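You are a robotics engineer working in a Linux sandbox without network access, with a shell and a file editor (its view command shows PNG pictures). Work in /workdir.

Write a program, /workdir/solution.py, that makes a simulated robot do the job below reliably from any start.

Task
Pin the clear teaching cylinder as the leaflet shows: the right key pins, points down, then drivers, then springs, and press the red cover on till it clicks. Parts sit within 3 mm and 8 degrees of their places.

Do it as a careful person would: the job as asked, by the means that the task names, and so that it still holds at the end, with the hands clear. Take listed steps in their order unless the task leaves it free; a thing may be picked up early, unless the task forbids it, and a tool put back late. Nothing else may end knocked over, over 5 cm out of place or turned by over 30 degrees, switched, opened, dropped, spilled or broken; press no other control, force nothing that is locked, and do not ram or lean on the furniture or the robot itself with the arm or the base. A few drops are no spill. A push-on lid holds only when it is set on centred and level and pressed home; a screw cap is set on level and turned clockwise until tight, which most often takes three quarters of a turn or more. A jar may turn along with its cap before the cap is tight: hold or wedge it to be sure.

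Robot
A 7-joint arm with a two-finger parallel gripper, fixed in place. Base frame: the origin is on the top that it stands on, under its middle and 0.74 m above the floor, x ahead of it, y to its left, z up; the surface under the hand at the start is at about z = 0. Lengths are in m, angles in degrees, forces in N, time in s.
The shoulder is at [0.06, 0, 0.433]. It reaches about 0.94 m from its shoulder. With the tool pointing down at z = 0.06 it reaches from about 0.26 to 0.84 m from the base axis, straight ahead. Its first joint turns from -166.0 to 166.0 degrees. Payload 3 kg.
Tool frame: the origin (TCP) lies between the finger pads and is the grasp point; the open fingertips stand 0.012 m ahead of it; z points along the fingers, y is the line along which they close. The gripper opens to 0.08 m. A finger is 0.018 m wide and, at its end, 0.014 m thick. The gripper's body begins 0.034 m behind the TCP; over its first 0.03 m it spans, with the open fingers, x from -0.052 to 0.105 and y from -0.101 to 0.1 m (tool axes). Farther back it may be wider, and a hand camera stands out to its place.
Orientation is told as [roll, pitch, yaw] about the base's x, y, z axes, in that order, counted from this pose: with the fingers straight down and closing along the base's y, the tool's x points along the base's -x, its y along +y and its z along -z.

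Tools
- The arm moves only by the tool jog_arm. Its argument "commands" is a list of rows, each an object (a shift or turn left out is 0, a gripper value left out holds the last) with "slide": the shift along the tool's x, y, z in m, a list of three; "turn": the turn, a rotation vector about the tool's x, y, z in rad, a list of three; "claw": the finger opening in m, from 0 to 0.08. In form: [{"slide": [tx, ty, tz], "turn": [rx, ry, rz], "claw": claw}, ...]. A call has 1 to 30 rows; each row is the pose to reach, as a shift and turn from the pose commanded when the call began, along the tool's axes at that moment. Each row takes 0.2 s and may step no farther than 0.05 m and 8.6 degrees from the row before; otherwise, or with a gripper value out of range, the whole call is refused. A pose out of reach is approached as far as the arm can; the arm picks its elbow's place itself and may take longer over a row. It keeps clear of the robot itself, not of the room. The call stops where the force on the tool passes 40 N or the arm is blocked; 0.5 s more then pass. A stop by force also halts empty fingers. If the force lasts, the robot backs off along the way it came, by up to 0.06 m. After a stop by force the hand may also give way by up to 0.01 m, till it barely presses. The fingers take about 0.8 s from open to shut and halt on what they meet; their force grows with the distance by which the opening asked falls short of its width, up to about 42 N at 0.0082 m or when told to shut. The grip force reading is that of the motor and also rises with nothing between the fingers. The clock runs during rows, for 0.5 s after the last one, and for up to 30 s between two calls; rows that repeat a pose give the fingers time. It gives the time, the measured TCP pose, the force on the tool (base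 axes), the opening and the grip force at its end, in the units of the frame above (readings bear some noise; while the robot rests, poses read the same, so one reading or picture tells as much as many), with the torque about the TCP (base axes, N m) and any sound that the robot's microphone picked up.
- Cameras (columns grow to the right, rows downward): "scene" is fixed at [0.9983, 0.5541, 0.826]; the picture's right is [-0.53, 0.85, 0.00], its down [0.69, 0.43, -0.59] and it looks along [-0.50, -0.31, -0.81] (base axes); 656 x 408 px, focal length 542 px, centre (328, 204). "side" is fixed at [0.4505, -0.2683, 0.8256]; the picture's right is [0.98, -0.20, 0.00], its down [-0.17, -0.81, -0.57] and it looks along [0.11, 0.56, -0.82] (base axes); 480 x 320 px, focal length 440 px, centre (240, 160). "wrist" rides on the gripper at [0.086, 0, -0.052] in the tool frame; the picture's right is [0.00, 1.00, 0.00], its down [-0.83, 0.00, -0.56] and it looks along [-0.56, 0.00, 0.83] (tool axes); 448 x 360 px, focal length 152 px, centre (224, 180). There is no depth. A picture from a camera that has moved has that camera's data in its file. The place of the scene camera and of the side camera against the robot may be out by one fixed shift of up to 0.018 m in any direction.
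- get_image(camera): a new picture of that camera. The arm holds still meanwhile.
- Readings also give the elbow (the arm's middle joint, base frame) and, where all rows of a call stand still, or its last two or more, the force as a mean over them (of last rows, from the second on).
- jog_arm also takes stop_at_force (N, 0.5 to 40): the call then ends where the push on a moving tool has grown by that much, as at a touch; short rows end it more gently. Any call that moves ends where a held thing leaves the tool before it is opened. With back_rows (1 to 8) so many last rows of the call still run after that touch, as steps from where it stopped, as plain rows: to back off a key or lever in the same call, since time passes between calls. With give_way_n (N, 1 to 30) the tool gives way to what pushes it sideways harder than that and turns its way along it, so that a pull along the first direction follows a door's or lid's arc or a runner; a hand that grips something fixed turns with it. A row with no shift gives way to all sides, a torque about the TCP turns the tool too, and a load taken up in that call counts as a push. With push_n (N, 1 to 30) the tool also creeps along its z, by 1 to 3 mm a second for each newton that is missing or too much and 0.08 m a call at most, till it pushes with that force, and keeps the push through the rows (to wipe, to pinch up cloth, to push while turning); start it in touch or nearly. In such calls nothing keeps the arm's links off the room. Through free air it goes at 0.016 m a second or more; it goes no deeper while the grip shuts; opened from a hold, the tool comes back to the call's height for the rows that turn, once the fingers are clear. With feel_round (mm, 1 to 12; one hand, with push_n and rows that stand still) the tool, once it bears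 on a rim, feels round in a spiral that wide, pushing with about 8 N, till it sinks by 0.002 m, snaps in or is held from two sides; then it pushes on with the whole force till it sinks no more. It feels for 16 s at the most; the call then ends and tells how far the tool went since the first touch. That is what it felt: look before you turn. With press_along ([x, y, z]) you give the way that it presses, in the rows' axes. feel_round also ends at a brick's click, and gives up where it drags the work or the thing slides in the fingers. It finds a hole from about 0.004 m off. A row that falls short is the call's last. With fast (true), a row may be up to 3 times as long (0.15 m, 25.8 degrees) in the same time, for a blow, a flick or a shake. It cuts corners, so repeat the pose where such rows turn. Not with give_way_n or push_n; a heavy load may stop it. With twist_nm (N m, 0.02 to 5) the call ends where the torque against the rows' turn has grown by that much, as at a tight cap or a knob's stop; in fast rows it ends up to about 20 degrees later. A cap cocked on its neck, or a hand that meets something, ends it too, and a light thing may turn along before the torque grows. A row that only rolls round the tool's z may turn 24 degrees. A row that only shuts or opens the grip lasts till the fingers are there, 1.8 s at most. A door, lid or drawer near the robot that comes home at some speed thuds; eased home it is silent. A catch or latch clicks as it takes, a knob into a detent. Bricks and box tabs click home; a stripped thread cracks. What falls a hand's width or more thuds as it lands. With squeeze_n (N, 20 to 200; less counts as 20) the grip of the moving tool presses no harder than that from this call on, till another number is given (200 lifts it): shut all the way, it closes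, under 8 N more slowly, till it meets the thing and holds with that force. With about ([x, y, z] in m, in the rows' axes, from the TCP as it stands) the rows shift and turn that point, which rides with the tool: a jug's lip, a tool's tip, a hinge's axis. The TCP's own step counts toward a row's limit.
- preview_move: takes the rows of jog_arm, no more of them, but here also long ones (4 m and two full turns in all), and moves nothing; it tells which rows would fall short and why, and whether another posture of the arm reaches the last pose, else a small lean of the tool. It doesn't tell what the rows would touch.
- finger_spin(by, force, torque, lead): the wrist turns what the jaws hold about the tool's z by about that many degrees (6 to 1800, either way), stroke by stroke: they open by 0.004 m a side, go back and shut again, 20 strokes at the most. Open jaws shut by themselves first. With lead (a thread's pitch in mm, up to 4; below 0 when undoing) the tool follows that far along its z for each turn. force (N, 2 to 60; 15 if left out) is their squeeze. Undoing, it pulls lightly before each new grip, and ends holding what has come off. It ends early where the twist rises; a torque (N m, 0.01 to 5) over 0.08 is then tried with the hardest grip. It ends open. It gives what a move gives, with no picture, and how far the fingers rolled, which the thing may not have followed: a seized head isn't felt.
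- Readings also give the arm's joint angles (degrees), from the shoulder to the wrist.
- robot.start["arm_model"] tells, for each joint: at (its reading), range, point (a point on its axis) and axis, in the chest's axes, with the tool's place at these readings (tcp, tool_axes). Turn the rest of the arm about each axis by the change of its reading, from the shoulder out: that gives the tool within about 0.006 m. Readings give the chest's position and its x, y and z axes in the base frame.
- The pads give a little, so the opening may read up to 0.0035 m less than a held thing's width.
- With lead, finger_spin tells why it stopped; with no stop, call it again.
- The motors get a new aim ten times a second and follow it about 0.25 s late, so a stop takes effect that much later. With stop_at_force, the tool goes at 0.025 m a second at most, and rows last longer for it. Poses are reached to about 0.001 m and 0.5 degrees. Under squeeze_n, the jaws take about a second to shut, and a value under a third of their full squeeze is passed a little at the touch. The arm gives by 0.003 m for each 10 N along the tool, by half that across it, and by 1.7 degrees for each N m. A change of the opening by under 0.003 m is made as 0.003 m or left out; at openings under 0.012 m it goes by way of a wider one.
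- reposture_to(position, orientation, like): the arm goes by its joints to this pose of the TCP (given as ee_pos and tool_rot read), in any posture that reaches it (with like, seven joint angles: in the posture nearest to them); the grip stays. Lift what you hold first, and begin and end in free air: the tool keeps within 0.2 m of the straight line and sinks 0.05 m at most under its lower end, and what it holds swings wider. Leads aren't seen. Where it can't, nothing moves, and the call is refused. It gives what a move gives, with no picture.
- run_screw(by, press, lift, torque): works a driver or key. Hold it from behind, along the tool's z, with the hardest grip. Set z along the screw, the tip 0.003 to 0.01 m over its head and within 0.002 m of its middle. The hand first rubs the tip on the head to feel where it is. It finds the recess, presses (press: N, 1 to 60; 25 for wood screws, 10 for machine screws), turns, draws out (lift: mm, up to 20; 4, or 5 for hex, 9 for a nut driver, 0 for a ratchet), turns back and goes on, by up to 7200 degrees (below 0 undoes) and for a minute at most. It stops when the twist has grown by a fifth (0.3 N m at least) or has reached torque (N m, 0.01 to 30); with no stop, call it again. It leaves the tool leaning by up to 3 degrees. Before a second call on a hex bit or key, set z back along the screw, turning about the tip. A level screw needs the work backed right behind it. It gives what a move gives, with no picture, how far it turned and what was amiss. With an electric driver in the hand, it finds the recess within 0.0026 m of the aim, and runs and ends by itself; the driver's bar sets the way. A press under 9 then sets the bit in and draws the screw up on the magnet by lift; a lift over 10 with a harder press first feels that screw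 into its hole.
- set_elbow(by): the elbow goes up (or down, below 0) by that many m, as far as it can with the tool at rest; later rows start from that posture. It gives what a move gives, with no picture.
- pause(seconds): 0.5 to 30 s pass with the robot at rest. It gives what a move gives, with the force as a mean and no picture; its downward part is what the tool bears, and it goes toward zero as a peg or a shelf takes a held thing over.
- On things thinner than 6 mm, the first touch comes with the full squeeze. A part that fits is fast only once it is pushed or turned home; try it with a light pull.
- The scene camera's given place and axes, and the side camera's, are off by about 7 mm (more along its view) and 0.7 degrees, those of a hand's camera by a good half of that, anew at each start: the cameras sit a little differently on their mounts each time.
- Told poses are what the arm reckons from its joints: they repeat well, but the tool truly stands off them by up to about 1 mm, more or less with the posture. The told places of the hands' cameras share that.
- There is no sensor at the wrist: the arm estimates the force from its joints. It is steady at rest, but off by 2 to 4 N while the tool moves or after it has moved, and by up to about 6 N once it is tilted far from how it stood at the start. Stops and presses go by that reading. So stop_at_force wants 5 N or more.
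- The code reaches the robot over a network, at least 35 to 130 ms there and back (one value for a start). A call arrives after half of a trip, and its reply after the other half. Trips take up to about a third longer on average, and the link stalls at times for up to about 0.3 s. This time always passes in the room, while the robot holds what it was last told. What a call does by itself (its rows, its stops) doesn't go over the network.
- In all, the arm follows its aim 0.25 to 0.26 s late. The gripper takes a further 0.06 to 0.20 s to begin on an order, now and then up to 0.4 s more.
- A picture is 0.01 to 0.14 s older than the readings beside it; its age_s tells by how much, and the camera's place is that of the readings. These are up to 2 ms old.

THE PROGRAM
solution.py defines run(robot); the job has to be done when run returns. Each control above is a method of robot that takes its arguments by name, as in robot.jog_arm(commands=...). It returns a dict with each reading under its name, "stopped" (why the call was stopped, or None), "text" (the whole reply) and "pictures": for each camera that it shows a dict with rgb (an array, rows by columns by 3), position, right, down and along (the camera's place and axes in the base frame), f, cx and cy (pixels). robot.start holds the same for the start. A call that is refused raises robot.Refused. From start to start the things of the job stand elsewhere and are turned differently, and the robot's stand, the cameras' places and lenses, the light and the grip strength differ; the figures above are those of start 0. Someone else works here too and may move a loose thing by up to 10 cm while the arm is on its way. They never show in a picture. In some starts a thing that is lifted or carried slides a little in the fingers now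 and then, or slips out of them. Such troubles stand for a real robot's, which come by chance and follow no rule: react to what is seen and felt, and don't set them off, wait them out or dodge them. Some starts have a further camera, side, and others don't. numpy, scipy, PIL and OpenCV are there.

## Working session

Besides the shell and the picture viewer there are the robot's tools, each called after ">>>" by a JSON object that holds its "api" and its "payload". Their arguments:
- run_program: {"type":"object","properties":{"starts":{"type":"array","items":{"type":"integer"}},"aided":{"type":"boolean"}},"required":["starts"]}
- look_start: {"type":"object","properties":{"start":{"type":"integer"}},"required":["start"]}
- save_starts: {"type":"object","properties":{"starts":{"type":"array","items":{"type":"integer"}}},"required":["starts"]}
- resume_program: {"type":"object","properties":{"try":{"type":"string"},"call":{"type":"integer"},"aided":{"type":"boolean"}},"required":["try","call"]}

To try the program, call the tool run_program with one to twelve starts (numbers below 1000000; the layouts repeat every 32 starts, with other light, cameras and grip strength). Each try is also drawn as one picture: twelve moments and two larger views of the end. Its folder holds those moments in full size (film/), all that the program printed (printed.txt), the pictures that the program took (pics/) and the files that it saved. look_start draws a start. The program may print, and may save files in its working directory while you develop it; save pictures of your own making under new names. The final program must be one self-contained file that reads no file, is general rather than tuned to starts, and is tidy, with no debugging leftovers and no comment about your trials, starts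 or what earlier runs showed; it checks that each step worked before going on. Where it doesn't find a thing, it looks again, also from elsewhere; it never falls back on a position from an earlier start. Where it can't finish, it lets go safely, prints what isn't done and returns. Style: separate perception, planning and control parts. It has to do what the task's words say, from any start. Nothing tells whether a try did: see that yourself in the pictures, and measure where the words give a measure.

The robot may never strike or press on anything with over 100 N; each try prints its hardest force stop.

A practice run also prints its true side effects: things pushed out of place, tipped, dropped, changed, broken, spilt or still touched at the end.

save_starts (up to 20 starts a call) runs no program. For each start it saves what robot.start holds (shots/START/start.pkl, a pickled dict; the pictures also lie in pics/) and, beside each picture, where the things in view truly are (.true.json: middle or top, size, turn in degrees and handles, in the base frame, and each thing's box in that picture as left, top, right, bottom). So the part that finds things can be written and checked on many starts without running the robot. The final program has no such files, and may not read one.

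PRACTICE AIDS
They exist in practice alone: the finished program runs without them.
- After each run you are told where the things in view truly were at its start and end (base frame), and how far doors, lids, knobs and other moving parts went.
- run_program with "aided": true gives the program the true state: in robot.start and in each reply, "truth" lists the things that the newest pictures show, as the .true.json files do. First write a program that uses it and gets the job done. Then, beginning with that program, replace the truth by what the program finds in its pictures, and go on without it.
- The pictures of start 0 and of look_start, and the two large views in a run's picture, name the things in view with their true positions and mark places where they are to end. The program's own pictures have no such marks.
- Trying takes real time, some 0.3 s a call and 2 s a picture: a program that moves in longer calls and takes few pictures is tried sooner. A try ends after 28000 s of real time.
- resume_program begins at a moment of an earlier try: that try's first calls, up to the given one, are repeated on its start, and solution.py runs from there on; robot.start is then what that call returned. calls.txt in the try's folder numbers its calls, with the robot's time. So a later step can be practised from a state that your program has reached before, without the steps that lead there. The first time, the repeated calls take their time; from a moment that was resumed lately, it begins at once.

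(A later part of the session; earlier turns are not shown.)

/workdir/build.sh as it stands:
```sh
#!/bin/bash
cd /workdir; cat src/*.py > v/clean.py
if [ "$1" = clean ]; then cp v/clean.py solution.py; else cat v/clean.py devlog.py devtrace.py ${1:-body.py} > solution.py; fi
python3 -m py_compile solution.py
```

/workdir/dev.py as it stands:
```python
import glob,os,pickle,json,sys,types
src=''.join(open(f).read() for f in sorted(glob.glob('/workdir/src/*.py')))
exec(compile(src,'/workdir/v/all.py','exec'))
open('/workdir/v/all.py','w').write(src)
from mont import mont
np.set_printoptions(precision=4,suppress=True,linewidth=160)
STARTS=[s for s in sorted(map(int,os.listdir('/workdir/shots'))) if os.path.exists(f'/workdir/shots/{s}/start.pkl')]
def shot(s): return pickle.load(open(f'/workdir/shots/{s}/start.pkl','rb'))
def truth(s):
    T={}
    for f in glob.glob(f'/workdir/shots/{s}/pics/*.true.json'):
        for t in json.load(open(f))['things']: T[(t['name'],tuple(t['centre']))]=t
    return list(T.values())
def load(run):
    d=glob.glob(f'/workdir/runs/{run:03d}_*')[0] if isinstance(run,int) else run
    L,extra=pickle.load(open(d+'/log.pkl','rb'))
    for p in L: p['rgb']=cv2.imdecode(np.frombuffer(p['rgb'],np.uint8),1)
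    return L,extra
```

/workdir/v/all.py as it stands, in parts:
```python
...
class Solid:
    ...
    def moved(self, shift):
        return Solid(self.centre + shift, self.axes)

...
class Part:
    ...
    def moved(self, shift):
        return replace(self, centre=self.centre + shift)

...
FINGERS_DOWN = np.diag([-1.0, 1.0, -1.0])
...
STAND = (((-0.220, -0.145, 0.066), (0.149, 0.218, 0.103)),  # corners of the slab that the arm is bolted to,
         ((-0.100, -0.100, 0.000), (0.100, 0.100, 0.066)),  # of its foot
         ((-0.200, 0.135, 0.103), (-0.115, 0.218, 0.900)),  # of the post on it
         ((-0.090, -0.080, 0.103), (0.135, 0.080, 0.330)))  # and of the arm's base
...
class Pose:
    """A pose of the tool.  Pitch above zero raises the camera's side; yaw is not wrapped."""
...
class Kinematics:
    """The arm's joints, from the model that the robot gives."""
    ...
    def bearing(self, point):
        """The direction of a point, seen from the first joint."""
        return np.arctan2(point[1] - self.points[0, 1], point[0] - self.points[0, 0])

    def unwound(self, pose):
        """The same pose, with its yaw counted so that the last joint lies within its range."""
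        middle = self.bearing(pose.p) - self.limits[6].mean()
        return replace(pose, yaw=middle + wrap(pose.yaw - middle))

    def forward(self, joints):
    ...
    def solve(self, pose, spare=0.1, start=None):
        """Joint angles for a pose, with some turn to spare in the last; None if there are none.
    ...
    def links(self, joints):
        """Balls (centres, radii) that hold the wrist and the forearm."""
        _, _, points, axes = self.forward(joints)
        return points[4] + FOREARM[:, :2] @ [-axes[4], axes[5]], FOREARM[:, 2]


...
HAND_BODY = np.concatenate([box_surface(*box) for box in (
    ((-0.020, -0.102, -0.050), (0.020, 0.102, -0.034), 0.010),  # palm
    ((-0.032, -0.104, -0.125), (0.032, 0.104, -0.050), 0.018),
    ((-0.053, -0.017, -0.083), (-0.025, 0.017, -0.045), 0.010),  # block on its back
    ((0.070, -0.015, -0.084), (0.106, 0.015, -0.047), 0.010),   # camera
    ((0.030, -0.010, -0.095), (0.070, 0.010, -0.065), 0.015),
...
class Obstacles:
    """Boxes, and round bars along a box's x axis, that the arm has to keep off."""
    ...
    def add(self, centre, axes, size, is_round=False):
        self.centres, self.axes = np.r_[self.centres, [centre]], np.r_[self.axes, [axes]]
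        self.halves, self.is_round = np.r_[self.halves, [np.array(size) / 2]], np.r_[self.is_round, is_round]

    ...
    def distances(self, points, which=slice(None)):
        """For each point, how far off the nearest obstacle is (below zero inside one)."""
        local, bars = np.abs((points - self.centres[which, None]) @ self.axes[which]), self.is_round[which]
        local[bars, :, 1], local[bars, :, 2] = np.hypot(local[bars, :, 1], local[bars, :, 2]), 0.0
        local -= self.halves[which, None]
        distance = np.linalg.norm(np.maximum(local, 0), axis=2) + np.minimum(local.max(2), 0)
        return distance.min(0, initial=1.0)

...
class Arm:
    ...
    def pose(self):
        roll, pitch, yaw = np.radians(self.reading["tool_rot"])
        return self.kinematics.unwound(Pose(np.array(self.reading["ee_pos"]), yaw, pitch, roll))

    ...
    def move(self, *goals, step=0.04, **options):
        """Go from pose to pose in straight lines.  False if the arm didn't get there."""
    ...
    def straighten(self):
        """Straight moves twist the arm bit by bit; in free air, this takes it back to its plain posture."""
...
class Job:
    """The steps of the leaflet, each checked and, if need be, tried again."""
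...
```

```bash
cd /workdir; head -8 runs/028_start49/spy.txt | cut -c1-330; for s in 14 17 20 8; do echo == $s; grep -v "^ *move #\|let_go\|check_cyl\|move_cover\|survey\|tour\|lower #" runs/028_start$s/out.txt | sed -n '/WRONG/,$p' | sed 's/ on cyl S([^)]*)//; s/opt\[None //; s/see_held_cover \(#[0-9]*\).* -> S([^)]*)/held \1/' | cut -c1-215 | grep -v "take_cover\|set_cover\|seat_cover" | head -42; done
```

```text
1 jog prepare/find_cylinder/move 1.0 [-0.0782, 0.327, 0.3102] [0.0, 0.0, 0.1] [-0.7, -1.8, -2.6] 0.0799 [48.8, -52.3, 68.5, 157.5, 55.8, 63.0, 72.1] 
3 set prepare/find_cylinder 1.9 [-0.0782, 0.327, 0.3102] [0.0, 0.1, 0.1] [-0.6, -1.9, -2.6] 0.0799 [48.7, -52.3, 68.5, 157.5, 55.8, 63.0, 72.1] {'by': 0.15} out of reach, approached as far as the arm can: row 1
4 jog prepare/find_cylinder/circle_cylinder/move 7.3 [-0.0314, 0.3459, 0.3091] [0.0, 0.0, 7.1] [-2.2, -0.9, -0.3] 0.0799 [29.9, -78.8, 74.8, 154.9, 71.6, 86.1, 47.1]  out of reach, approached as far as the arm can: row 2 (row 2: the arm would meet the robot
5 jog prepare/find_cylinder/circle_cylinder/move 8.0 [-0.0316, 0.3457, 0.3091] [0.1, -0.1, 7.0] [-2.2, -0.9, -0.4] 0.0799 [30.0, -78.9, 74.9, 154.9, 71.6, 86.1, 47.3]  out of reach, approached as far as the arm can: row 1 (row 1: the arm would meet the robot
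6 jog prepare/find_cylinder/move 9.6 [-0.0901, 0.3381, 0.4502] [-0.1, 0.1, 7.0] [-0.3, -1.3, -2.8] 0.0799 [32.3, -78.1, 56.1, 141.6, 55.6, 100.4, 56.9] 
7 img 0 prepare/find_cylinder
8 img 1 prepare/find_cylinder
10 set prepare/find_cylinder 11.1 [-0.0899, 0.3383, 0.4503] [-0.1, 0.2, 6.9] [-0.9, -0.5, -2.0] 0.0799 [47.9, -58.6, 52.2, 143.9, 42.9, 83.7, 68.9] {'by': 0.15} out of reach, approached as far as the arm can: row 1
== 14
WRONG STATE down
 approach_cover #35-40 P(733.8 326.2 16.0|123 -22 0) 0.0480 -> P(732.5 326.9 16.1|123 -22 0) S(705.5 368.4 7.5|-0.0 0.0 123.1) true [0.707, 0.368, 0.008] yaw 123.0 tilt 0 z [0.0, 0.016]
 held #47  S(678.6 388.9 99.5|63.7 89.8 -173.2) true [0.679, 0.389, 0.101] yaw 87.0 tilt 90 z [0.036, 0.167]
 approach_cover #52-57 P(683.6 381.4 115.0|123 -45 0) 0.0480 -> P(683.6 382.6 115.3|124 -45 0) S(678.6 389.9 65.8|156.5 89.7 -79.4) true [0.679, 0.39, 0.066] yaw -59.0 tilt 90 z [0.0, 0.131]
 held #64  S(679.3 388.7 43.9|-179.8 0.5 -56.9) true [0.679, 0.389, 0.044] yaw -57.0 tilt 179 z [0.035, 0.052]
NOW
 find_cover #69-88 -> None S(679.1 388.4 9.2|0.3 -0.1 123.3) true [0.679, 0.389, 0.008] yaw -57.0 tilt 180 z [0.0, 0.016]
   approach_cover #88-91 P(679.1 388.4 17.2|123 0 0) 0.0480 -> None S(679.0 389.1 8.3|-179.8 0.0 123.3) true [0.679, 0.389, 0.008] yaw -57.0 tilt 180 z [0.0, 0.016]
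   approach_cover #92-95 P(651.8 430.5 17.3|123 37 0) 0.0480 -> P(651.9 430.1 17.3|123 37 0) S(679.1 388.7 8.3|-179.7 0.0 123.3) true [0.679, 0.389, 0.008] yaw -57.0 tilt 180 z [0.0, 0.016]
   held #102  S(635.1 431.8 100.4|123.6 -89.8 179.9) true [0.635, 0.431, 0.101] yaw 32.0 tilt 90 z [0.035, 0.166]
   approach_cover #107-112 P(631.6 438.3 115.0|124 68 0) 0.0480 -> P(632.4 438.3 114.2|123 68 0) S(637.1 431.2 64.7|-121.4 -89.9 64.8) true [0.637, 0.431, 0.066] yaw -58.0 tilt 90 z [0.0, 0.131]
   held #119  S(593.6 516.8 42.8|-0.0 0.1 -56.3) true [0.595, 0.515, 0.043] yaw 124.0 tilt 0 z [0.035, 0.051]
   approach_cover #124-127 P(593.9 516.1 16.0|124 0 0) 0.0480 -> P(594.9 514.3 16.2|124 0 0) S(594.9 514.3 8.2|-0.0 -0.3 -56.4) true [0.595, 0.514, 0.008] yaw 124.0 tilt 0 z [0.0, 0.016]
   held #133  S(485.2 244.4 171.2|-0.3 0.4 -134.9) true [0.485, 0.244, 0.171] yaw 45.0 tilt 1 z [0.162, 0.18]
   held #137  S(445.2 282.8 129.3|-0.0 -0.2 -135.4) true [0.445, 0.283, 0.129] yaw 45.0 tilt 0 z [0.121, 0.137]
 find_cover #140-142 -> None S(445.0 282.8 129.9|-1.0 0.7 45.1) true [0.445, 0.283, 0.129] yaw 45.0 tilt 0 z [0.121, 0.137]
 press_cover #142-146 -> None
 find_cover #146-149 -> None S(445.1 282.9 129.6|0.5 0.5 45.0) true [0.446, 0.283, 0.129] yaw 45.0 tilt 0 z [0.121, 0.137]
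put_cover_on #69-149 -> None
stand_clear #149-151 -> None
== 17
WRONG STATE side
 approach_cover #36-41 P(53.5 455.1 16.0|258 -22 0) 0.0480 -> P(53.0 454.0 15.9|258 -22 0) S(42.8 405.6 7.5|-0.2 -0.1 78.0) true [0.043, 0.407, 0.008] yaw -102.0 tilt 0 z [0.0, 0.016]
 held #49  S(140.9 558.4 100.1|33.4 -89.7 -45.4) true [0.14, 0.558, 0.101] yaw 112.0 tilt 90 z [0.035, 0.166]
 approach_cover #54-60 P(141.0 559.0 115.0|258 -45 0) 0.0310 -> P(139.7 557.1 115.5|258 -45 0) S(139.7 556.8 66.0|106.6 -89.8 -118.2) true [0.14, 0.559, 0.066] yaw -14.0 tilt 90 z [0.0, 0.131]
 held #69  S(77.2 369.2 53.0|89.5 -0.4 123.5) true [0.078, 0.368, 0.053] yaw -57.0 tilt 88 z [0.036, 0.07]
NOW
 find_cover #74-95 -> None S(77.9 367.4 16.3|89.6 -0.0 122.7) true [0.078, 0.367, 0.016] yaw -57.0 tilt 90 z [0.0, 0.033]
   approach_cover #95-98 P(51.1 409.0 16.8|123 37 0) 0.0310 -> P(51.9 407.2 17.9|123 37 0) S(78.7 365.6 17.4|89.6 0.0 122.7) true [0.078, 0.367, 0.016] yaw -57.0 tilt 90 z [0.0, 0.033]
 find_cover #103-124 -> None None true [0.074, 0.365, 0.016] yaw -57.0 tilt 90 z [0.0, 0.033]
 find_cover #124-150 -> None S(74.0 366.1 16.8|89.8 0.1 122.7) true [0.074, 0.365, 0.016] yaw -57.0 tilt 90 z [0.0, 0.033]
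   approach_cover #150-153 P(47.3 407.8 17.3|123 37 0) 0.0310 -> P(48.7 405.8 18.0|123 37 0) S(75.4 364.1 17.5|89.8 -0.1 122.6) true [0.074, 0.365, 0.016] yaw -57.0 tilt 90 z [0.0, 0.033]
 find_cover #158-180 -> None S(79.0 379.2 7.2|-0.1 -0.1 119.8) true [0.079, 0.379, 0.008] yaw -60.0 tilt 180 z [0.0, 0.016]
   approach_cover #180-184 P(79.0 379.2 15.2|120 0 0) 0.0480 -> None S(78.9 379.9 7.9|179.9 -0.1 119.9) true [0.079, 0.379, 0.008] yaw -60.0 tilt 180 z [0.0, 0.016]
   approach_cover #185-188 P(54.2 422.8 16.8|120 30 0) 0.0480 -> P(54.5 422.3 17.2|120 30 0) S(79.2 379.4 8.2|179.8 -0.1 120.0) true [0.079, 0.379, 0.008] yaw -60.0 tilt 180 z [0.0, 0.016]
   held #196  S(161.5 325.9 99.9|-13.8 -89.4 -1.6) true [0.163, 0.325, 0.1] yaw -68.0 tilt 90 z [0.034, 0.166]
   approach_cover #201-206 P(154.1 327.6 115.0|165 62 0) 0.0480 -> P(156.9 327.3 114.4|165 62 0) S(165.5 325.1 64.9|144.4 -89.9 -159.1) true [0.165, 0.325, 0.066] yaw -17.0 tilt 90 z [0.0, 0.131]
   held #213  S(204.0 282.3 42.9|-0.1 0.3 30.2) true [0.206, 0.283, 0.043] yaw -150.0 tilt 0 z [0.035, 0.051]
   approach_cover #218-221 P(205.1 283.0 16.0|210 0 0) 0.0480 -> P(207.1 284.5 15.7|210 0 0) S(207.1 284.5 7.7|-0.0 -0.3 29.6) true [0.207, 0.284, 0.008] yaw -151.0 tilt 0 z [0.0, 0.016]
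   held #226  S(293.5 534.1 170.7|0.2 0.3 45.0) true [0.294, 0.534, 0.171] yaw -135.0 tilt 0 z [0.162, 0.179]
   held #230  S(331.5 495.4 129.3|0.1 0.3 45.0) true [0.332, 0.495, 0.129] yaw -135.0 tilt 0 z [0.121, 0.138]
 find_cover #233-237 -> None S(331.8 495.7 129.6|-0.5 -0.6 -134.7) true [0.332, 0.495, 0.129] yaw -135.0 tilt 0 z [0.121, 0.137]
 press_cover #237-242 -> None
 find_cover #242-245 -> None S(332.0 495.6 129.7|0.1 -0.6 -134.8) true [0.332, 0.495, 0.129] yaw -135.0 tilt 0 z [0.121, 0.137]
put_cover_on #74-245 -> None
stand_clear #245-247 -> None
== 20
WRONG STATE side2
 approach_cover #33-36 P(262.5 365.6 16.2|67 37 0) 0.0480 -> P(263.2 365.0 17.1|67 37 0) S(243.6 319.5 8.2|-0.1 0.0 66.7) true [0.243, 0.319, 0.008] yaw -113.0 tilt 0 z [0.0, 0.016]
 held #48  S(264.8 346.6 98.5|-165.4 -88.9 -83.1) true [0.265, 0.346, 0.1] yaw 61.0 tilt 90 z [0.034, 0.165]
 approach_cover #53-57 P(265.8 345.4 115.0|202 -45 0) 0.0310 -> P(267.2 342.6 115.3|202 -45 0) S(266.8 342.5 65.8|88.6 -89.9 23.9) true [0.267, 0.343, 0.066] yaw 110.0 tilt 90 z [0.0, 0.131]
find_cover #62-83 -> None None true [0.264, 0.346, 0.066] yaw 111.0 tilt 90 z [0.0, 0.131]
find_cover #83-102 -> None S(674.0 -250.0 8.0|0.0 0.0 98.6) true [0.264, 0.346, 0.066] yaw 111.0 tilt 90 z [0.0, 0.131]
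Traceback (most recent call last):
  File "solution.py", line 2256, in dev_run
    try: main(spy)
         ~~~~^^^^^
  File "solution.py", line 2279, in main
    if r is None: job.drag_cover(*job.planner(c).cover_drag(c,None));continue
                  ~~~~~~~~~~~~~~^^^^^^^^^^^^^^^^^^^^^^^^^^^^^^^^^^^^
TypeError: <run_path>.Job.drag_cover() argument after * must be an iterable, not NoneType

== 8
WRONG STATE side
 approach_cover #35-38 P(651.7 513.3 18.2|-7 -10 0) 0.0480 -> P(652.1 513.2 17.4|-7 -10 0) S(653.5 513.0 8.0|0.1 -0.1 173.3) true [0.653, 0.513, 0.008] yaw -7.0 tilt 0 z [0.0, 0.016]
 held #44  S(644.2 495.0 43.0|0.3 0.5 173.3) true [0.644, 0.495, 0.044] yaw -7.0 tilt 0 z [0.035, 0.052]
 approach_cover #49-52 P(643.9 494.9 16.0|-7 0 0) 0.0480 -> P(644.1 495.2 15.7|-6 0 0) S(644.1 495.2 7.7|-0.0 -0.1 173.9) true [0.644, 0.495, 0.008] yaw -6.0 tilt 0 z [0.0, 0.016]
 held #58  S(643.5 495.3 42.6|0.0 0.0 173.3) true [0.643, 0.495, 0.043] yaw -7.0 tilt 0 z [0.035, 0.051]
 approach_cover #63-66 P(643.9 494.9 16.0|-7 0 0) 0.0480 -> P(644.5 494.9 15.8|-7 0 0) S(644.5 494.9 7.8|0.0 -0.1 173.4) true [0.644, 0.495, 0.008] yaw -7.0 tilt 0 z [0.0, 0.016]
 held #72  S(644.2 494.2 42.7|-0.1 0.3 173.4) true [0.644, 0.495, 0.043] yaw -7.0 tilt 0 z [0.035, 0.051]
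 approach_cover #77-80 P(643.9 494.9 16.0|-7 0 0) 0.0480 -> P(644.4 494.7 16.1|-6 0 0) S(644.4 494.7 8.1|-0.1 0.0 173.9) true [0.644, 0.495, 0.008] yaw -6.0 tilt 0 z [0.0, 0.016]
 held #86  S(643.9 494.3 43.1|-0.1 0.2 173.5) true [0.644, 0.494, 0.043] yaw -6.0 tilt 0 z [0.035, 0.051]
 approach_cover #91-94 P(643.9 494.9 16.0|-7 0 0) 0.0480 -> P(644.7 495.6 15.9|-6 0 0) S(644.7 495.6 7.9|-0.0 -0.2 173.6) true [0.644, 0.496, 0.008] yaw -6.0 tilt 0 z [0.0, 0.016]
 held #100  S(644.2 494.6 42.7|-0.2 0.4 173.6) true [0.644, 0.495, 0.043] yaw -6.0 tilt 0 z [0.035, 0.052]
 approach_cover #105-108 P(643.9 494.9 16.0|-7 0 0) 0.0480 -> P(644.5 495.6 15.9|-6 0 0) S(644.5 495.6 7.9|0.0 -0.2 173.6) true [0.644, 0.496, 0.008] yaw -6.0 tilt 0 z [0.0, 0.016]
 held #114  S(643.9 495.2 42.5|-0.3 0.6 173.8) true [0.644, 0.496, 0.043] yaw -6.0 tilt 0 z [0.034, 0.051]
 approach_cover #119-122 P(643.9 494.9 16.0|-7 0 0) 0.0480 -> P(644.6 495.3 15.9|-6 0 0) S(644.6 495.3 7.9|0.0 -0.3 173.9) true [0.644, 0.495, 0.008] yaw -6.0 tilt 0 z [0.0, 0.016]
 held #128  S(643.0 494.2 42.4|-0.3 0.6 173.4) true [0.643, 0.494, 0.043] yaw -7.0 tilt 1 z [0.034, 0.051]
 approach_cover #133-136 P(643.9 494.9 16.0|-7 0 0) 0.0480 -> P(644.3 492.5 15.8|-7 0 0) S(644.3 492.5 7.8|0.1 -0.2 173.4) true [0.644, 0.492, 0.008] yaw -6.0 tilt 0 z [0.0, 0.016]
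 held #142  S(644.1 494.4 42.5|0.1 0.1 173.4) true [0.644, 0.495, 0.043] yaw -7.0 tilt 0 z [0.035, 0.051]
NOW
 find_cover #147-168 -> None S(643.8 494.9 8.0|0.2 -0.0 173.9) true [0.644, 0.494, 0.008] yaw -6.0 tilt 0 z [0.0, 0.016]
   approach_cover #168-173 P(643.8 494.9 16.0|-6 0 0) 0.0480 -> P(643.8 494.4 15.8|-6 0 0) S(643.8 494.4 7.8|0.2 0.0 173.9) true [0.644, 0.494, 0.008] yaw -6.0 tilt 0 z [0.0, 0.016]
   held #178  S(555.4 244.0 170.2|-0.1 0.0 -135.1) true [0.555, 0.244, 0.17] yaw 45.0 tilt 0 z [0.162, 0.178]
   held #182  S(517.3 282.3 135.8|0.1 -0.1 -135.1) true [0.517, 0.282, 0.136] yaw 45.0 tilt 0 z [0.128, 0.144]
   bear_down #182-183 -> False P(515.9 283.6 137.6|45 0 -0) [0.8, -1.9, 1.7] it sank and bears again, or is held from two sides
   held #184  S(516.1 283.4 128.7|0.4 0.1 -134.6) true [0.516, 0.283, 0.129] yaw 45.0 tilt 0 z [0.121, 0.137]
 find_cover #187-189 -> None S(515.9 283.0 129.7|-0.9 0.1 45.2) true [0.516, 0.283, 0.129] yaw 45.0 tilt 0 z [0.121, 0.137]
 press_cover #189-195 -> None
 find_cover #195-198 -> None S(516.1 282.8 129.2|-0.2 0.3 44.9) true [0.516, 0.283, 0.129] yaw 45.0 tilt 0 z [0.121, 0.137]
put_cover_on #147-198 -> None
stand_clear #198-200 -> None
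```

```bash
cd /workdir; for r in "17 58,64" "17 98,103" "17 153,158" "20 57,62"; do set -- $r; awk -v a=${2%,*} -v b=${2#*,} '$1>=a&&$1<=b' runs/028_start$1/spy.txt | sed 's/[a-z_]*\///g; s/\[[-0-9., ]\{38,\}\]//' | cut -c1-220; echo; done
cat > body_r.py <<'E'
def main(robot):
    job=Job(robot);arm=job.arm;K=arm.kinematics
    def show(t): print(t,arm.reading['time'],arm.reading['ee_pos'],arm.reading['tool_rot'],arm.reading['joint angles'],arm.reading.get('stopped'))
    def rep(q):
        tcp,tool=K.forward(q)[:2]
        rot=Rotation.from_matrix(tool@FINGERS_DOWN).as_euler('xyz',degrees=True)
        try: arm.reading=robot.reposture_to(position=tcp.tolist(),orientation=rot.tolist(),like=np.degrees(q).tolist());show('rep');return True
        except robot.Refused as e: print('refused',np.degrees(q).round().tolist(),e)
    show('start')
    q1=K.solve(arm.pose,0.0);q0=np.radians(arm.reading['joint angles'])
    for t in (1/3,1,.1): 
        if rep(q0+t*(q1-q0)): break
    r=robot.preview_move(commands=[{'slide':[-.1,0,0]}]);print(r['text'][:600])
    for d in ([0,.1,0],[0,.1,0]):
        print(arm.move(arm.pose.moved(np.array(d))));show('out');print(arm.reading['text'][-300:] if 'reach' in arm.reading['text'] else '')
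        q1=K.solve(arm.pose,0.0);q0=np.radians(arm.reading['joint angles'])
        if rep(q0+(q1-q0)/3): arm.straighten();show('str');break
def run(robot): main(robot)
E
./build.sh body_r.py
```

```text
58 rep travel 120.1 [0.1418, 0.5584, 0.1798] [-0.3, -45.1, -102.1] [1.9, 0.1, 0.9] 0.0314  {'position': [0.14147713214818225, 0.5583622859924446, 0.17995679662309766], 'orientation': [-0.3002849996499241, -45.09546423419
59 jog move 121.0 [0.1406, 0.5581, 0.1499] [-0.3, -45.1, -102.1] [1.6, 0.4, 2.4] 0.0314  
60 img 15 approach_cover
61 jog move 124.1 [0.1395, 0.5583, 0.1161] [0.4, -45.0, -101.5] [1.0, 0.5, 2.9] 0.0314  {'stop_at_force': 8}
62 jog take_cover 125.2 [0.1396, 0.5584, 0.1162] [0.5, -45.0, -101.6] [1.1, 0.3, 3.0] 0.0147  {'squeeze_n': 200}
63 jog move 126.7 [0.1395, 0.5578, 0.1797] [0.4, -45.0, -101.6] [1.6, 0.2, 0.1] 0.0147  
64 jog move 129.3 [0.1003, 0.4905, 0.1797] [0.1, -4.4, -162.9] [-0.1, 1.1, 0.4] 0.0147  

98 img 26 approach_cover
99 jog move 195.8 [0.0525, 0.4071, 0.0174] [-0.3, 37.0, 122.5] [0.6, 1.6, 1.6] 0.0314  {'stop_at_force': 8}
100 jog take_cover 197.0 [0.0521, 0.4082, 0.0197] [-0.4, 36.8, 122.4] [2.1, 1.9, 8.5] 0.008  {'squeeze_n': 200}
101 jog let_go 197.7 [0.052, 0.4079, 0.0197] [-0.4, 36.8, 122.5] [0.9, 1.0, 7.9] 0.008  
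102 jog release 199.3 [0.0519, 0.4078, 0.0197] [-0.3, 37.0, 122.6] [1.2, 1.6, 0.6] 0.031  
103 jog move 201.0 [0.0531, 0.4074, 0.1781] [-0.3, 36.9, 122.6] [0.6, 1.5, 1.0] 0.031  

153 img 45 approach_cover
154 jog move 298.0 [0.049, 0.4055, 0.0184] [0.0, 37.0, 122.7] [1.3, 0.6, 2.9] 0.0307  {'stop_at_force': 8}
155 jog take_cover 298.9 [0.0489, 0.4057, 0.0192] [0.0, 37.1, 122.6] [0.6, 0.2, 7.9] 0.008  {'squeeze_n': 200} stopped in row 1: the force on the tool passed its limit at 40 N (the readings are from af HARD stops so far:
156 jog let_go 299.6 [0.049, 0.4057, 0.0192] [0.0, 37.0, 122.6] [2.4, -1.0, 6.9] 0.008  
157 jog release 300.6 [0.049, 0.4059, 0.0188] [0.0, 37.0, 122.6] [1.6, 0.3, 2.1] 0.031  
158 jog move 302.3 [0.0487, 0.4053, 0.1797] [0.0, 37.0, 122.6] [1.9, 0.9, 0.7] 0.031  

57 img 15 approach_cover
58 jog move 108.8 [0.2672, 0.3423, 0.1153] [0.1, -45.0, -157.5] [1.1, -0.6, 0.2] 0.0314  {'stop_at_force': 8}
59 jog take_cover 109.9 [0.2672, 0.3422, 0.1152] [0.1, -45.0, -157.4] [1.2, -0.4, 0.1] 0.008  {'squeeze_n': 200}
60 jog let_go 110.7 [0.2672, 0.3422, 0.1152] [0.1, -45.0, -157.4] [1.2, -0.7, 0.2] 0.008  
61 jog release 111.8 [0.2672, 0.3422, 0.1152] [0.1, -45.0, -157.4] [1.0, -0.7, 0.2] 0.031  
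62 jog move 113.0 [0.2671, 0.3421, 0.1807] [0.1, -45.0, -157.4] [1.1, 0.8, -1.1] 0.031  
```

>>> {"api": "resume_program", "payload": {"try": "028_start49", "call": 1}}

```text
start 49: the program ran to its end; ended at 6 s after 8 calls; force stops 0; side effects: none; picture: runs/029_start49/film.png
truly, at the start (base frame, m): green key pin middle [0.24, 0.54, 0.018], turned -137.0 degrees; brass driver pin middle [0.398, 0.714, 0.015], turned -142.0 degrees; pin spring middle [0.065, 0.511, 0.012], turned -142.0 degrees; red key pin middle [0.305, 0.6, 0.015], turned -137.0 degrees; brass driver pin middle [0.424, 0.681, 0.015], turned -142.0 degrees; pin spring middle [0.15, 0.465, 0.016], turned -135.0 degrees; purple key pin middle [0.254, 0.621, 0.021], turned -137.0 degrees; brass driver pin middle [0.45, 0.648, 0.015], turned -142.0 degrees; pin spring middle [0.199, 0.487, 0.012], turned 28.0 degrees; yellow key pin middle [0.273, 0.57, 0.017], turned -137.0 degrees; brass driver pin middle [0.476, 0.615, 0.015], turned -142.0 degrees; pin spring middle [0.245, 0.412, 0.012], turned 64.0 degrees; blue key pin middle [0.216, 0.683, 0.016], turned 48.0 degrees; brass driver pin middle [0.5, 0.505, 0.011], turned 49.0 degrees; pin spring middle [0.394, 0.347, 0.012], turned -112.0 degrees; red spring cover middle [0.043, 0.407, 0.008], turned -102.0 degrees
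truly, at the end (base frame, m): green key pin middle [0.24, 0.54, 0.018], turned -137.0 degrees; brass driver pin middle [0.398, 0.714, 0.015], turned -142.0 degrees; pin spring middle [0.065, 0.511, 0.012], turned -142.0 degrees; red key pin middle [0.305, 0.6, 0.015], turned -137.0 degrees; brass driver pin middle [0.424, 0.681, 0.015], turned -142.0 degrees; pin spring middle [0.15, 0.465, 0.016], turned -135.0 degrees; purple key pin middle [0.254, 0.621, 0.021], turned -137.0 degrees; brass driver pin middle [0.45, 0.648, 0.015], turned -142.0 degrees; pin spring middle [0.199, 0.487, 0.012], turned 28.0 degrees; yellow key pin middle [0.273, 0.57, 0.017], turned -137.0 degrees; brass driver pin middle [0.476, 0.615, 0.015], turned -142.0 degrees; pin spring middle [0.245, 0.412, 0.012], turned 64.0 degrees; blue key pin middle [0.216, 0.683, 0.016], turned 48.0 degrees; brass driver pin middle [0.5, 0.505, 0.011], turned 49.0 degrees; pin spring middle [0.394, 0.347, 0.012], turned -112.0 degrees; red spring cover middle [0.043, 0.407, 0.008], turned -102.0 degrees
start 1.0 [-0.0782, 0.327, 0.3102] [0.0, 0.0, 0.1] [48.8, -52.3, 68.5, 157.5, 55.8, 63.0, 72.1] None
refused [70.0, -42.0, 46.0, 159.0, 37.0, 55.0, 86.0] it found no way there; nothing moved
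refused [113.0, -22.0, -0.0, 162.0, -0.0, 40.0, 113.0] it found no way there; nothing moved
refused [55.0, -49.0, 62.0, 158.0, 50.0, 61.0, 76.0] it found no way there; nothing moved
would fall short: row 1 (row 1: the arm would meet the robot's body; short by 0.039 m and 0.0 degrees; another posture of the arm reaches the last pose)
True
out 3.8 [-0.0786, 0.4277, 0.3098] [0.0, 0.0, 0.1] [17.5, -80.9, 79.7, 138.5, 76.2, 90.0, 58.0] None

rep 5.4 [-0.1232, 0.3875, 0.4788] [11.6, 6.1, 2.5] [48.7, -54.9, 52.7, 140.9, 50.0, 72.5, 75.2] None
str 6.4 [-0.1231, 0.3875, 0.4785] [11.6, 6.0, 2.5] [50.8, -52.8, 51.7, 141.2, 48.0, 70.7, 76.6] None
```

```bash
cd /workdir; cat > t82.py <<'E'
from data import *
st=shot(17);K=Kinematics(st)
O=Obstacles();lo,hi=np.array(STAND[2]);O.add((lo+hi)/2,np.eye(3),hi-lo)
def path(q0,P):
    q1=K.solve(K.unwound(P),0.0);print('to',np.degrees(q1).round())
    for q in np.linspace(q0,q1,7):
        tcp,tool,pts,_=K.forward(q);c,r=K.links(q)
        print(tcp.round(3),Rotation.from_matrix(tool@FINGERS_DOWN).as_euler('xyz',degrees=True).round(),'arm',(O.distances(c)-r).min().round(3),'hand',O.distances(HAND_BODY@tool.T+tcp).min().round(3))
q0=np.radians([48.8, -52.3, 68.5, 157.5, 55.8, 63.0, 72.1])
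path(q0,Pose(np.array([-0.0782, 0.327, 0.3102]),0.0))
G=Pose(np.array([.332,.495,.30]),K.bearing([.332,.495]))
path(q0,G)
path(np.radians([30.0, -78.7, 74.8, 155.0, 71.9, 86.2, 47.3]),G)
E
python3 t82.py
cat > body_r.py <<'E'
def main(robot):
    job=Job(robot);arm=job.arm;K=arm.kinematics
    def show(t): print(t,arm.reading['time'],arm.reading['ee_pos'],arm.reading['tool_rot'],arm.reading['joint angles'],arm.reading.get('stopped'))
    def rep(q):
        tcp,tool=K.forward(q)[:2]
        rot=Rotation.from_matrix(tool@FINGERS_DOWN).as_euler('xyz',degrees=True)
        try: arm.reading=robot.reposture_to(position=tcp.tolist(),orientation=rot.tolist(),like=np.degrees(q).tolist());show('rep');return True
        except robot.Refused as e: print('refused',np.degrees(q).round().tolist(),e)
    show('start')
    G=Pose(np.array([.332,.495,.30]),K.bearing([.332,.495]))
    q1=K.solve(G,0.0);q0=np.radians(arm.reading['joint angles'])
    for t in (1/3,2/3,1): rep(q0+t*(q1-q0))
def run(robot): main(robot)
E
./build.sh body_r.py
```

```text
to [113. -22.  -0. 162.   0.  40. 113.]
[-0.079  0.327  0.31 ] [0. 0. 0.] arm -0.06 hand 0.007
[-0.086  0.325  0.343] [2. 1. 1.] arm -0.073 hand -0.0
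[-0.087  0.324  0.361] [3. 2. 0.] arm -0.093 hand -0.001
[-0.085  0.325  0.366] [3. 3. 0.] arm -0.089 hand 0.001
[-0.082  0.327  0.357] [ 2.  3. -0.] arm -0.072 hand 0.004
[-0.08   0.328  0.338] [ 1.  2. -0.] arm -0.065 hand 0.007
[-0.078  0.327  0.31 ] [ 0.  0. -0.] arm -0.067 hand 0.007
to [ 61.  13.  -0. 123.   0.  44.  -0.]
[-0.079  0.327  0.31 ] [0. 0. 0.] arm -0.06 hand 0.007
[-0.077  0.369  0.362] [ 4.  5. 15.] arm -0.097 hand 0.055
[-0.04   0.416  0.4  ] [ 8.  6. 27.] arm -0.051 hand 0.129
[0.028 0.461 0.414] [11.  5. 36.] arm 0.02 hand 0.179
[0.119 0.495 0.398] [11.  2. 45.] arm 0.063 hand 0.257
[0.223 0.508 0.357] [ 8. -0. 52.] arm 0.121 hand 0.34
[0.332 0.495 0.3  ] [ 0. -0. 61.] arm 0.173 hand 0.428
to [ 61.  13.  -0. 123.   0.  44.  -0.]
[-0.032  0.345  0.309] [0. 0. 7.] arm -0.047 hand 0.063
[-0.054  0.369  0.384] [ 5.  3. 22.] arm -0.066 hand 0.077
[-0.028  0.4    0.448] [11.  4. 33.] arm -0.082 hand 0.103
[0.039 0.438 0.477] [15.  2. 42.] arm 0.001 hand 0.161
[0.132 0.476 0.459] [14.  0. 47.] arm 0.048 hand 0.251
[0.233 0.499 0.394] [ 9. -1. 53.] arm 0.111 hand 0.343
[0.332 0.495 0.3  ] [ 0. -0. 61.] arm 0.173 hand 0.428
```

>>> {"api": "resume_program", "payload": {"try": "028_start49", "call": 1}}

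```text
start 49: the program ran to its end; ended at 1 s after 3 calls; force stops 0; side effects: none; picture: runs/030_start49/film.png
truly, at the start (base frame, m): green key pin middle [0.24, 0.54, 0.018], turned -137.0 degrees; brass driver pin middle [0.398, 0.714, 0.015], turned -142.0 degrees; pin spring middle [0.065, 0.511, 0.012], turned -142.0 degrees; red key pin middle [0.305, 0.6, 0.015], turned -137.0 degrees; brass driver pin middle [0.424, 0.681, 0.015], turned -142.0 degrees; pin spring middle [0.15, 0.465, 0.016], turned -135.0 degrees; purple key pin middle [0.254, 0.621, 0.021], turned -137.0 degrees; brass driver pin middle [0.45, 0.648, 0.015], turned -142.0 degrees; pin spring middle [0.199, 0.487, 0.012], turned 28.0 degrees; yellow key pin middle [0.273, 0.57, 0.017], turned -137.0 degrees; brass driver pin middle [0.476, 0.615, 0.015], turned -142.0 degrees; pin spring middle [0.245, 0.412, 0.012], turned 64.0 degrees; blue key pin middle [0.216, 0.683, 0.016], turned 48.0 degrees; brass driver pin middle [0.5, 0.505, 0.011], turned 49.0 degrees; pin spring middle [0.394, 0.347, 0.012], turned -112.0 degrees; red spring cover middle [0.043, 0.407, 0.008], turned -102.0 degrees
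truly, at the end (base frame, m): green key pin middle [0.24, 0.54, 0.018], turned -137.0 degrees; brass driver pin middle [0.398, 0.714, 0.015], turned -142.0 degrees; pin spring middle [0.065, 0.511, 0.012], turned -142.0 degrees; red key pin middle [0.305, 0.6, 0.015], turned -137.0 degrees; brass driver pin middle [0.424, 0.681, 0.015], turned -142.0 degrees; pin spring middle [0.15, 0.465, 0.016], turned -135.0 degrees; purple key pin middle [0.254, 0.621, 0.021], turned -137.0 degrees; brass driver pin middle [0.45, 0.648, 0.015], turned -142.0 degrees; pin spring middle [0.199, 0.487, 0.012], turned 28.0 degrees; yellow key pin middle [0.273, 0.57, 0.017], turned -137.0 degrees; brass driver pin middle [0.476, 0.615, 0.015], turned -142.0 degrees; pin spring middle [0.245, 0.412, 0.012], turned 64.0 degrees; blue key pin middle [0.216, 0.683, 0.016], turned 48.0 degrees; brass driver pin middle [0.5, 0.505, 0.011], turned 49.0 degrees; pin spring middle [0.394, 0.347, 0.012], turned -112.0 degrees; red spring cover middle [0.043, 0.407, 0.008], turned -102.0 degrees
start 1.0 [-0.0782, 0.327, 0.3102] [0.0, 0.0, 0.1] [48.8, -52.3, 68.5, 157.5, 55.8, 63.0, 72.1] None
refused [53.0, -31.0, 46.0, 146.0, 37.0, 57.0, 48.0] it found no way there; nothing moved
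refused [57.0, -9.0, 23.0, 135.0, 19.0, 51.0, 24.0] it found no way there; nothing moved
refused [61.0, 13.0, -0.0, 123.0, -0.0, 44.0, -0.0] it found no way there; nothing moved
```

>>> {"api": "resume_program", "payload": {"try": "028_start49", "call": 5}}

```text
start 49: the program ran to its end; ended at 10 s after 3 calls; force stops 0; side effects: none; picture: runs/031_start49/film.png
truly, at the start (base frame, m): green key pin middle [0.24, 0.54, 0.018], turned -137.0 degrees; brass driver pin middle [0.398, 0.714, 0.015], turned -142.0 degrees; pin spring middle [0.065, 0.511, 0.012], turned -142.0 degrees; red key pin middle [0.305, 0.6, 0.015], turned -137.0 degrees; brass driver pin middle [0.424, 0.681, 0.015], turned -142.0 degrees; pin spring middle [0.15, 0.465, 0.016], turned -135.0 degrees; purple key pin middle [0.254, 0.621, 0.021], turned -137.0 degrees; brass driver pin middle [0.45, 0.648, 0.015], turned -142.0 degrees; pin spring middle [0.199, 0.487, 0.012], turned 28.0 degrees; yellow key pin middle [0.273, 0.57, 0.017], turned -137.0 degrees; brass driver pin middle [0.476, 0.615, 0.015], turned -142.0 degrees; pin spring middle [0.245, 0.412, 0.012], turned 64.0 degrees; blue key pin middle [0.216, 0.683, 0.016], turned 48.0 degrees; brass driver pin middle [0.5, 0.505, 0.011], turned 49.0 degrees; pin spring middle [0.394, 0.347, 0.012], turned -112.0 degrees; red spring cover middle [0.043, 0.407, 0.008], turned -102.0 degrees
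truly, at the end (base frame, m): green key pin middle [0.24, 0.54, 0.018], turned -137.0 degrees; brass driver pin middle [0.398, 0.714, 0.015], turned -142.0 degrees; pin spring middle [0.065, 0.511, 0.012], turned -142.0 degrees; red key pin middle [0.305, 0.6, 0.015], turned -137.0 degrees; brass driver pin middle [0.424, 0.681, 0.015], turned -142.0 degrees; pin spring middle [0.15, 0.465, 0.016], turned -135.0 degrees; purple key pin middle [0.254, 0.621, 0.021], turned -137.0 degrees; brass driver pin middle [0.45, 0.648, 0.015], turned -142.0 degrees; pin spring middle [0.199, 0.487, 0.012], turned 28.0 degrees; yellow key pin middle [0.273, 0.57, 0.017], turned -137.0 degrees; brass driver pin middle [0.476, 0.615, 0.015], turned -142.0 degrees; pin spring middle [0.245, 0.412, 0.012], turned 64.0 degrees; blue key pin middle [0.216, 0.683, 0.016], turned 48.0 degrees; brass driver pin middle [0.5, 0.505, 0.011], turned 49.0 degrees; pin spring middle [0.394, 0.347, 0.012], turned -112.0 degrees; red spring cover middle [0.043, 0.407, 0.008], turned -102.0 degrees
start 9.7 [-0.0902, 0.3383, 0.45] [-0.1, 0.0, 7.1] [32.3, -78.1, 56.2, 141.5, 55.6, 100.3, 56.9] None
refused [42.0, -48.0, 37.0, 135.0, 37.0, 82.0, 38.0] it found no way there; nothing moved
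refused [52.0, -18.0, 19.0, 129.0, 19.0, 63.0, 19.0] it found no way there; nothing moved
refused [61.0, 13.0, -0.0, 123.0, -0.0, 44.0, -0.0] it found no way there; nothing moved
```

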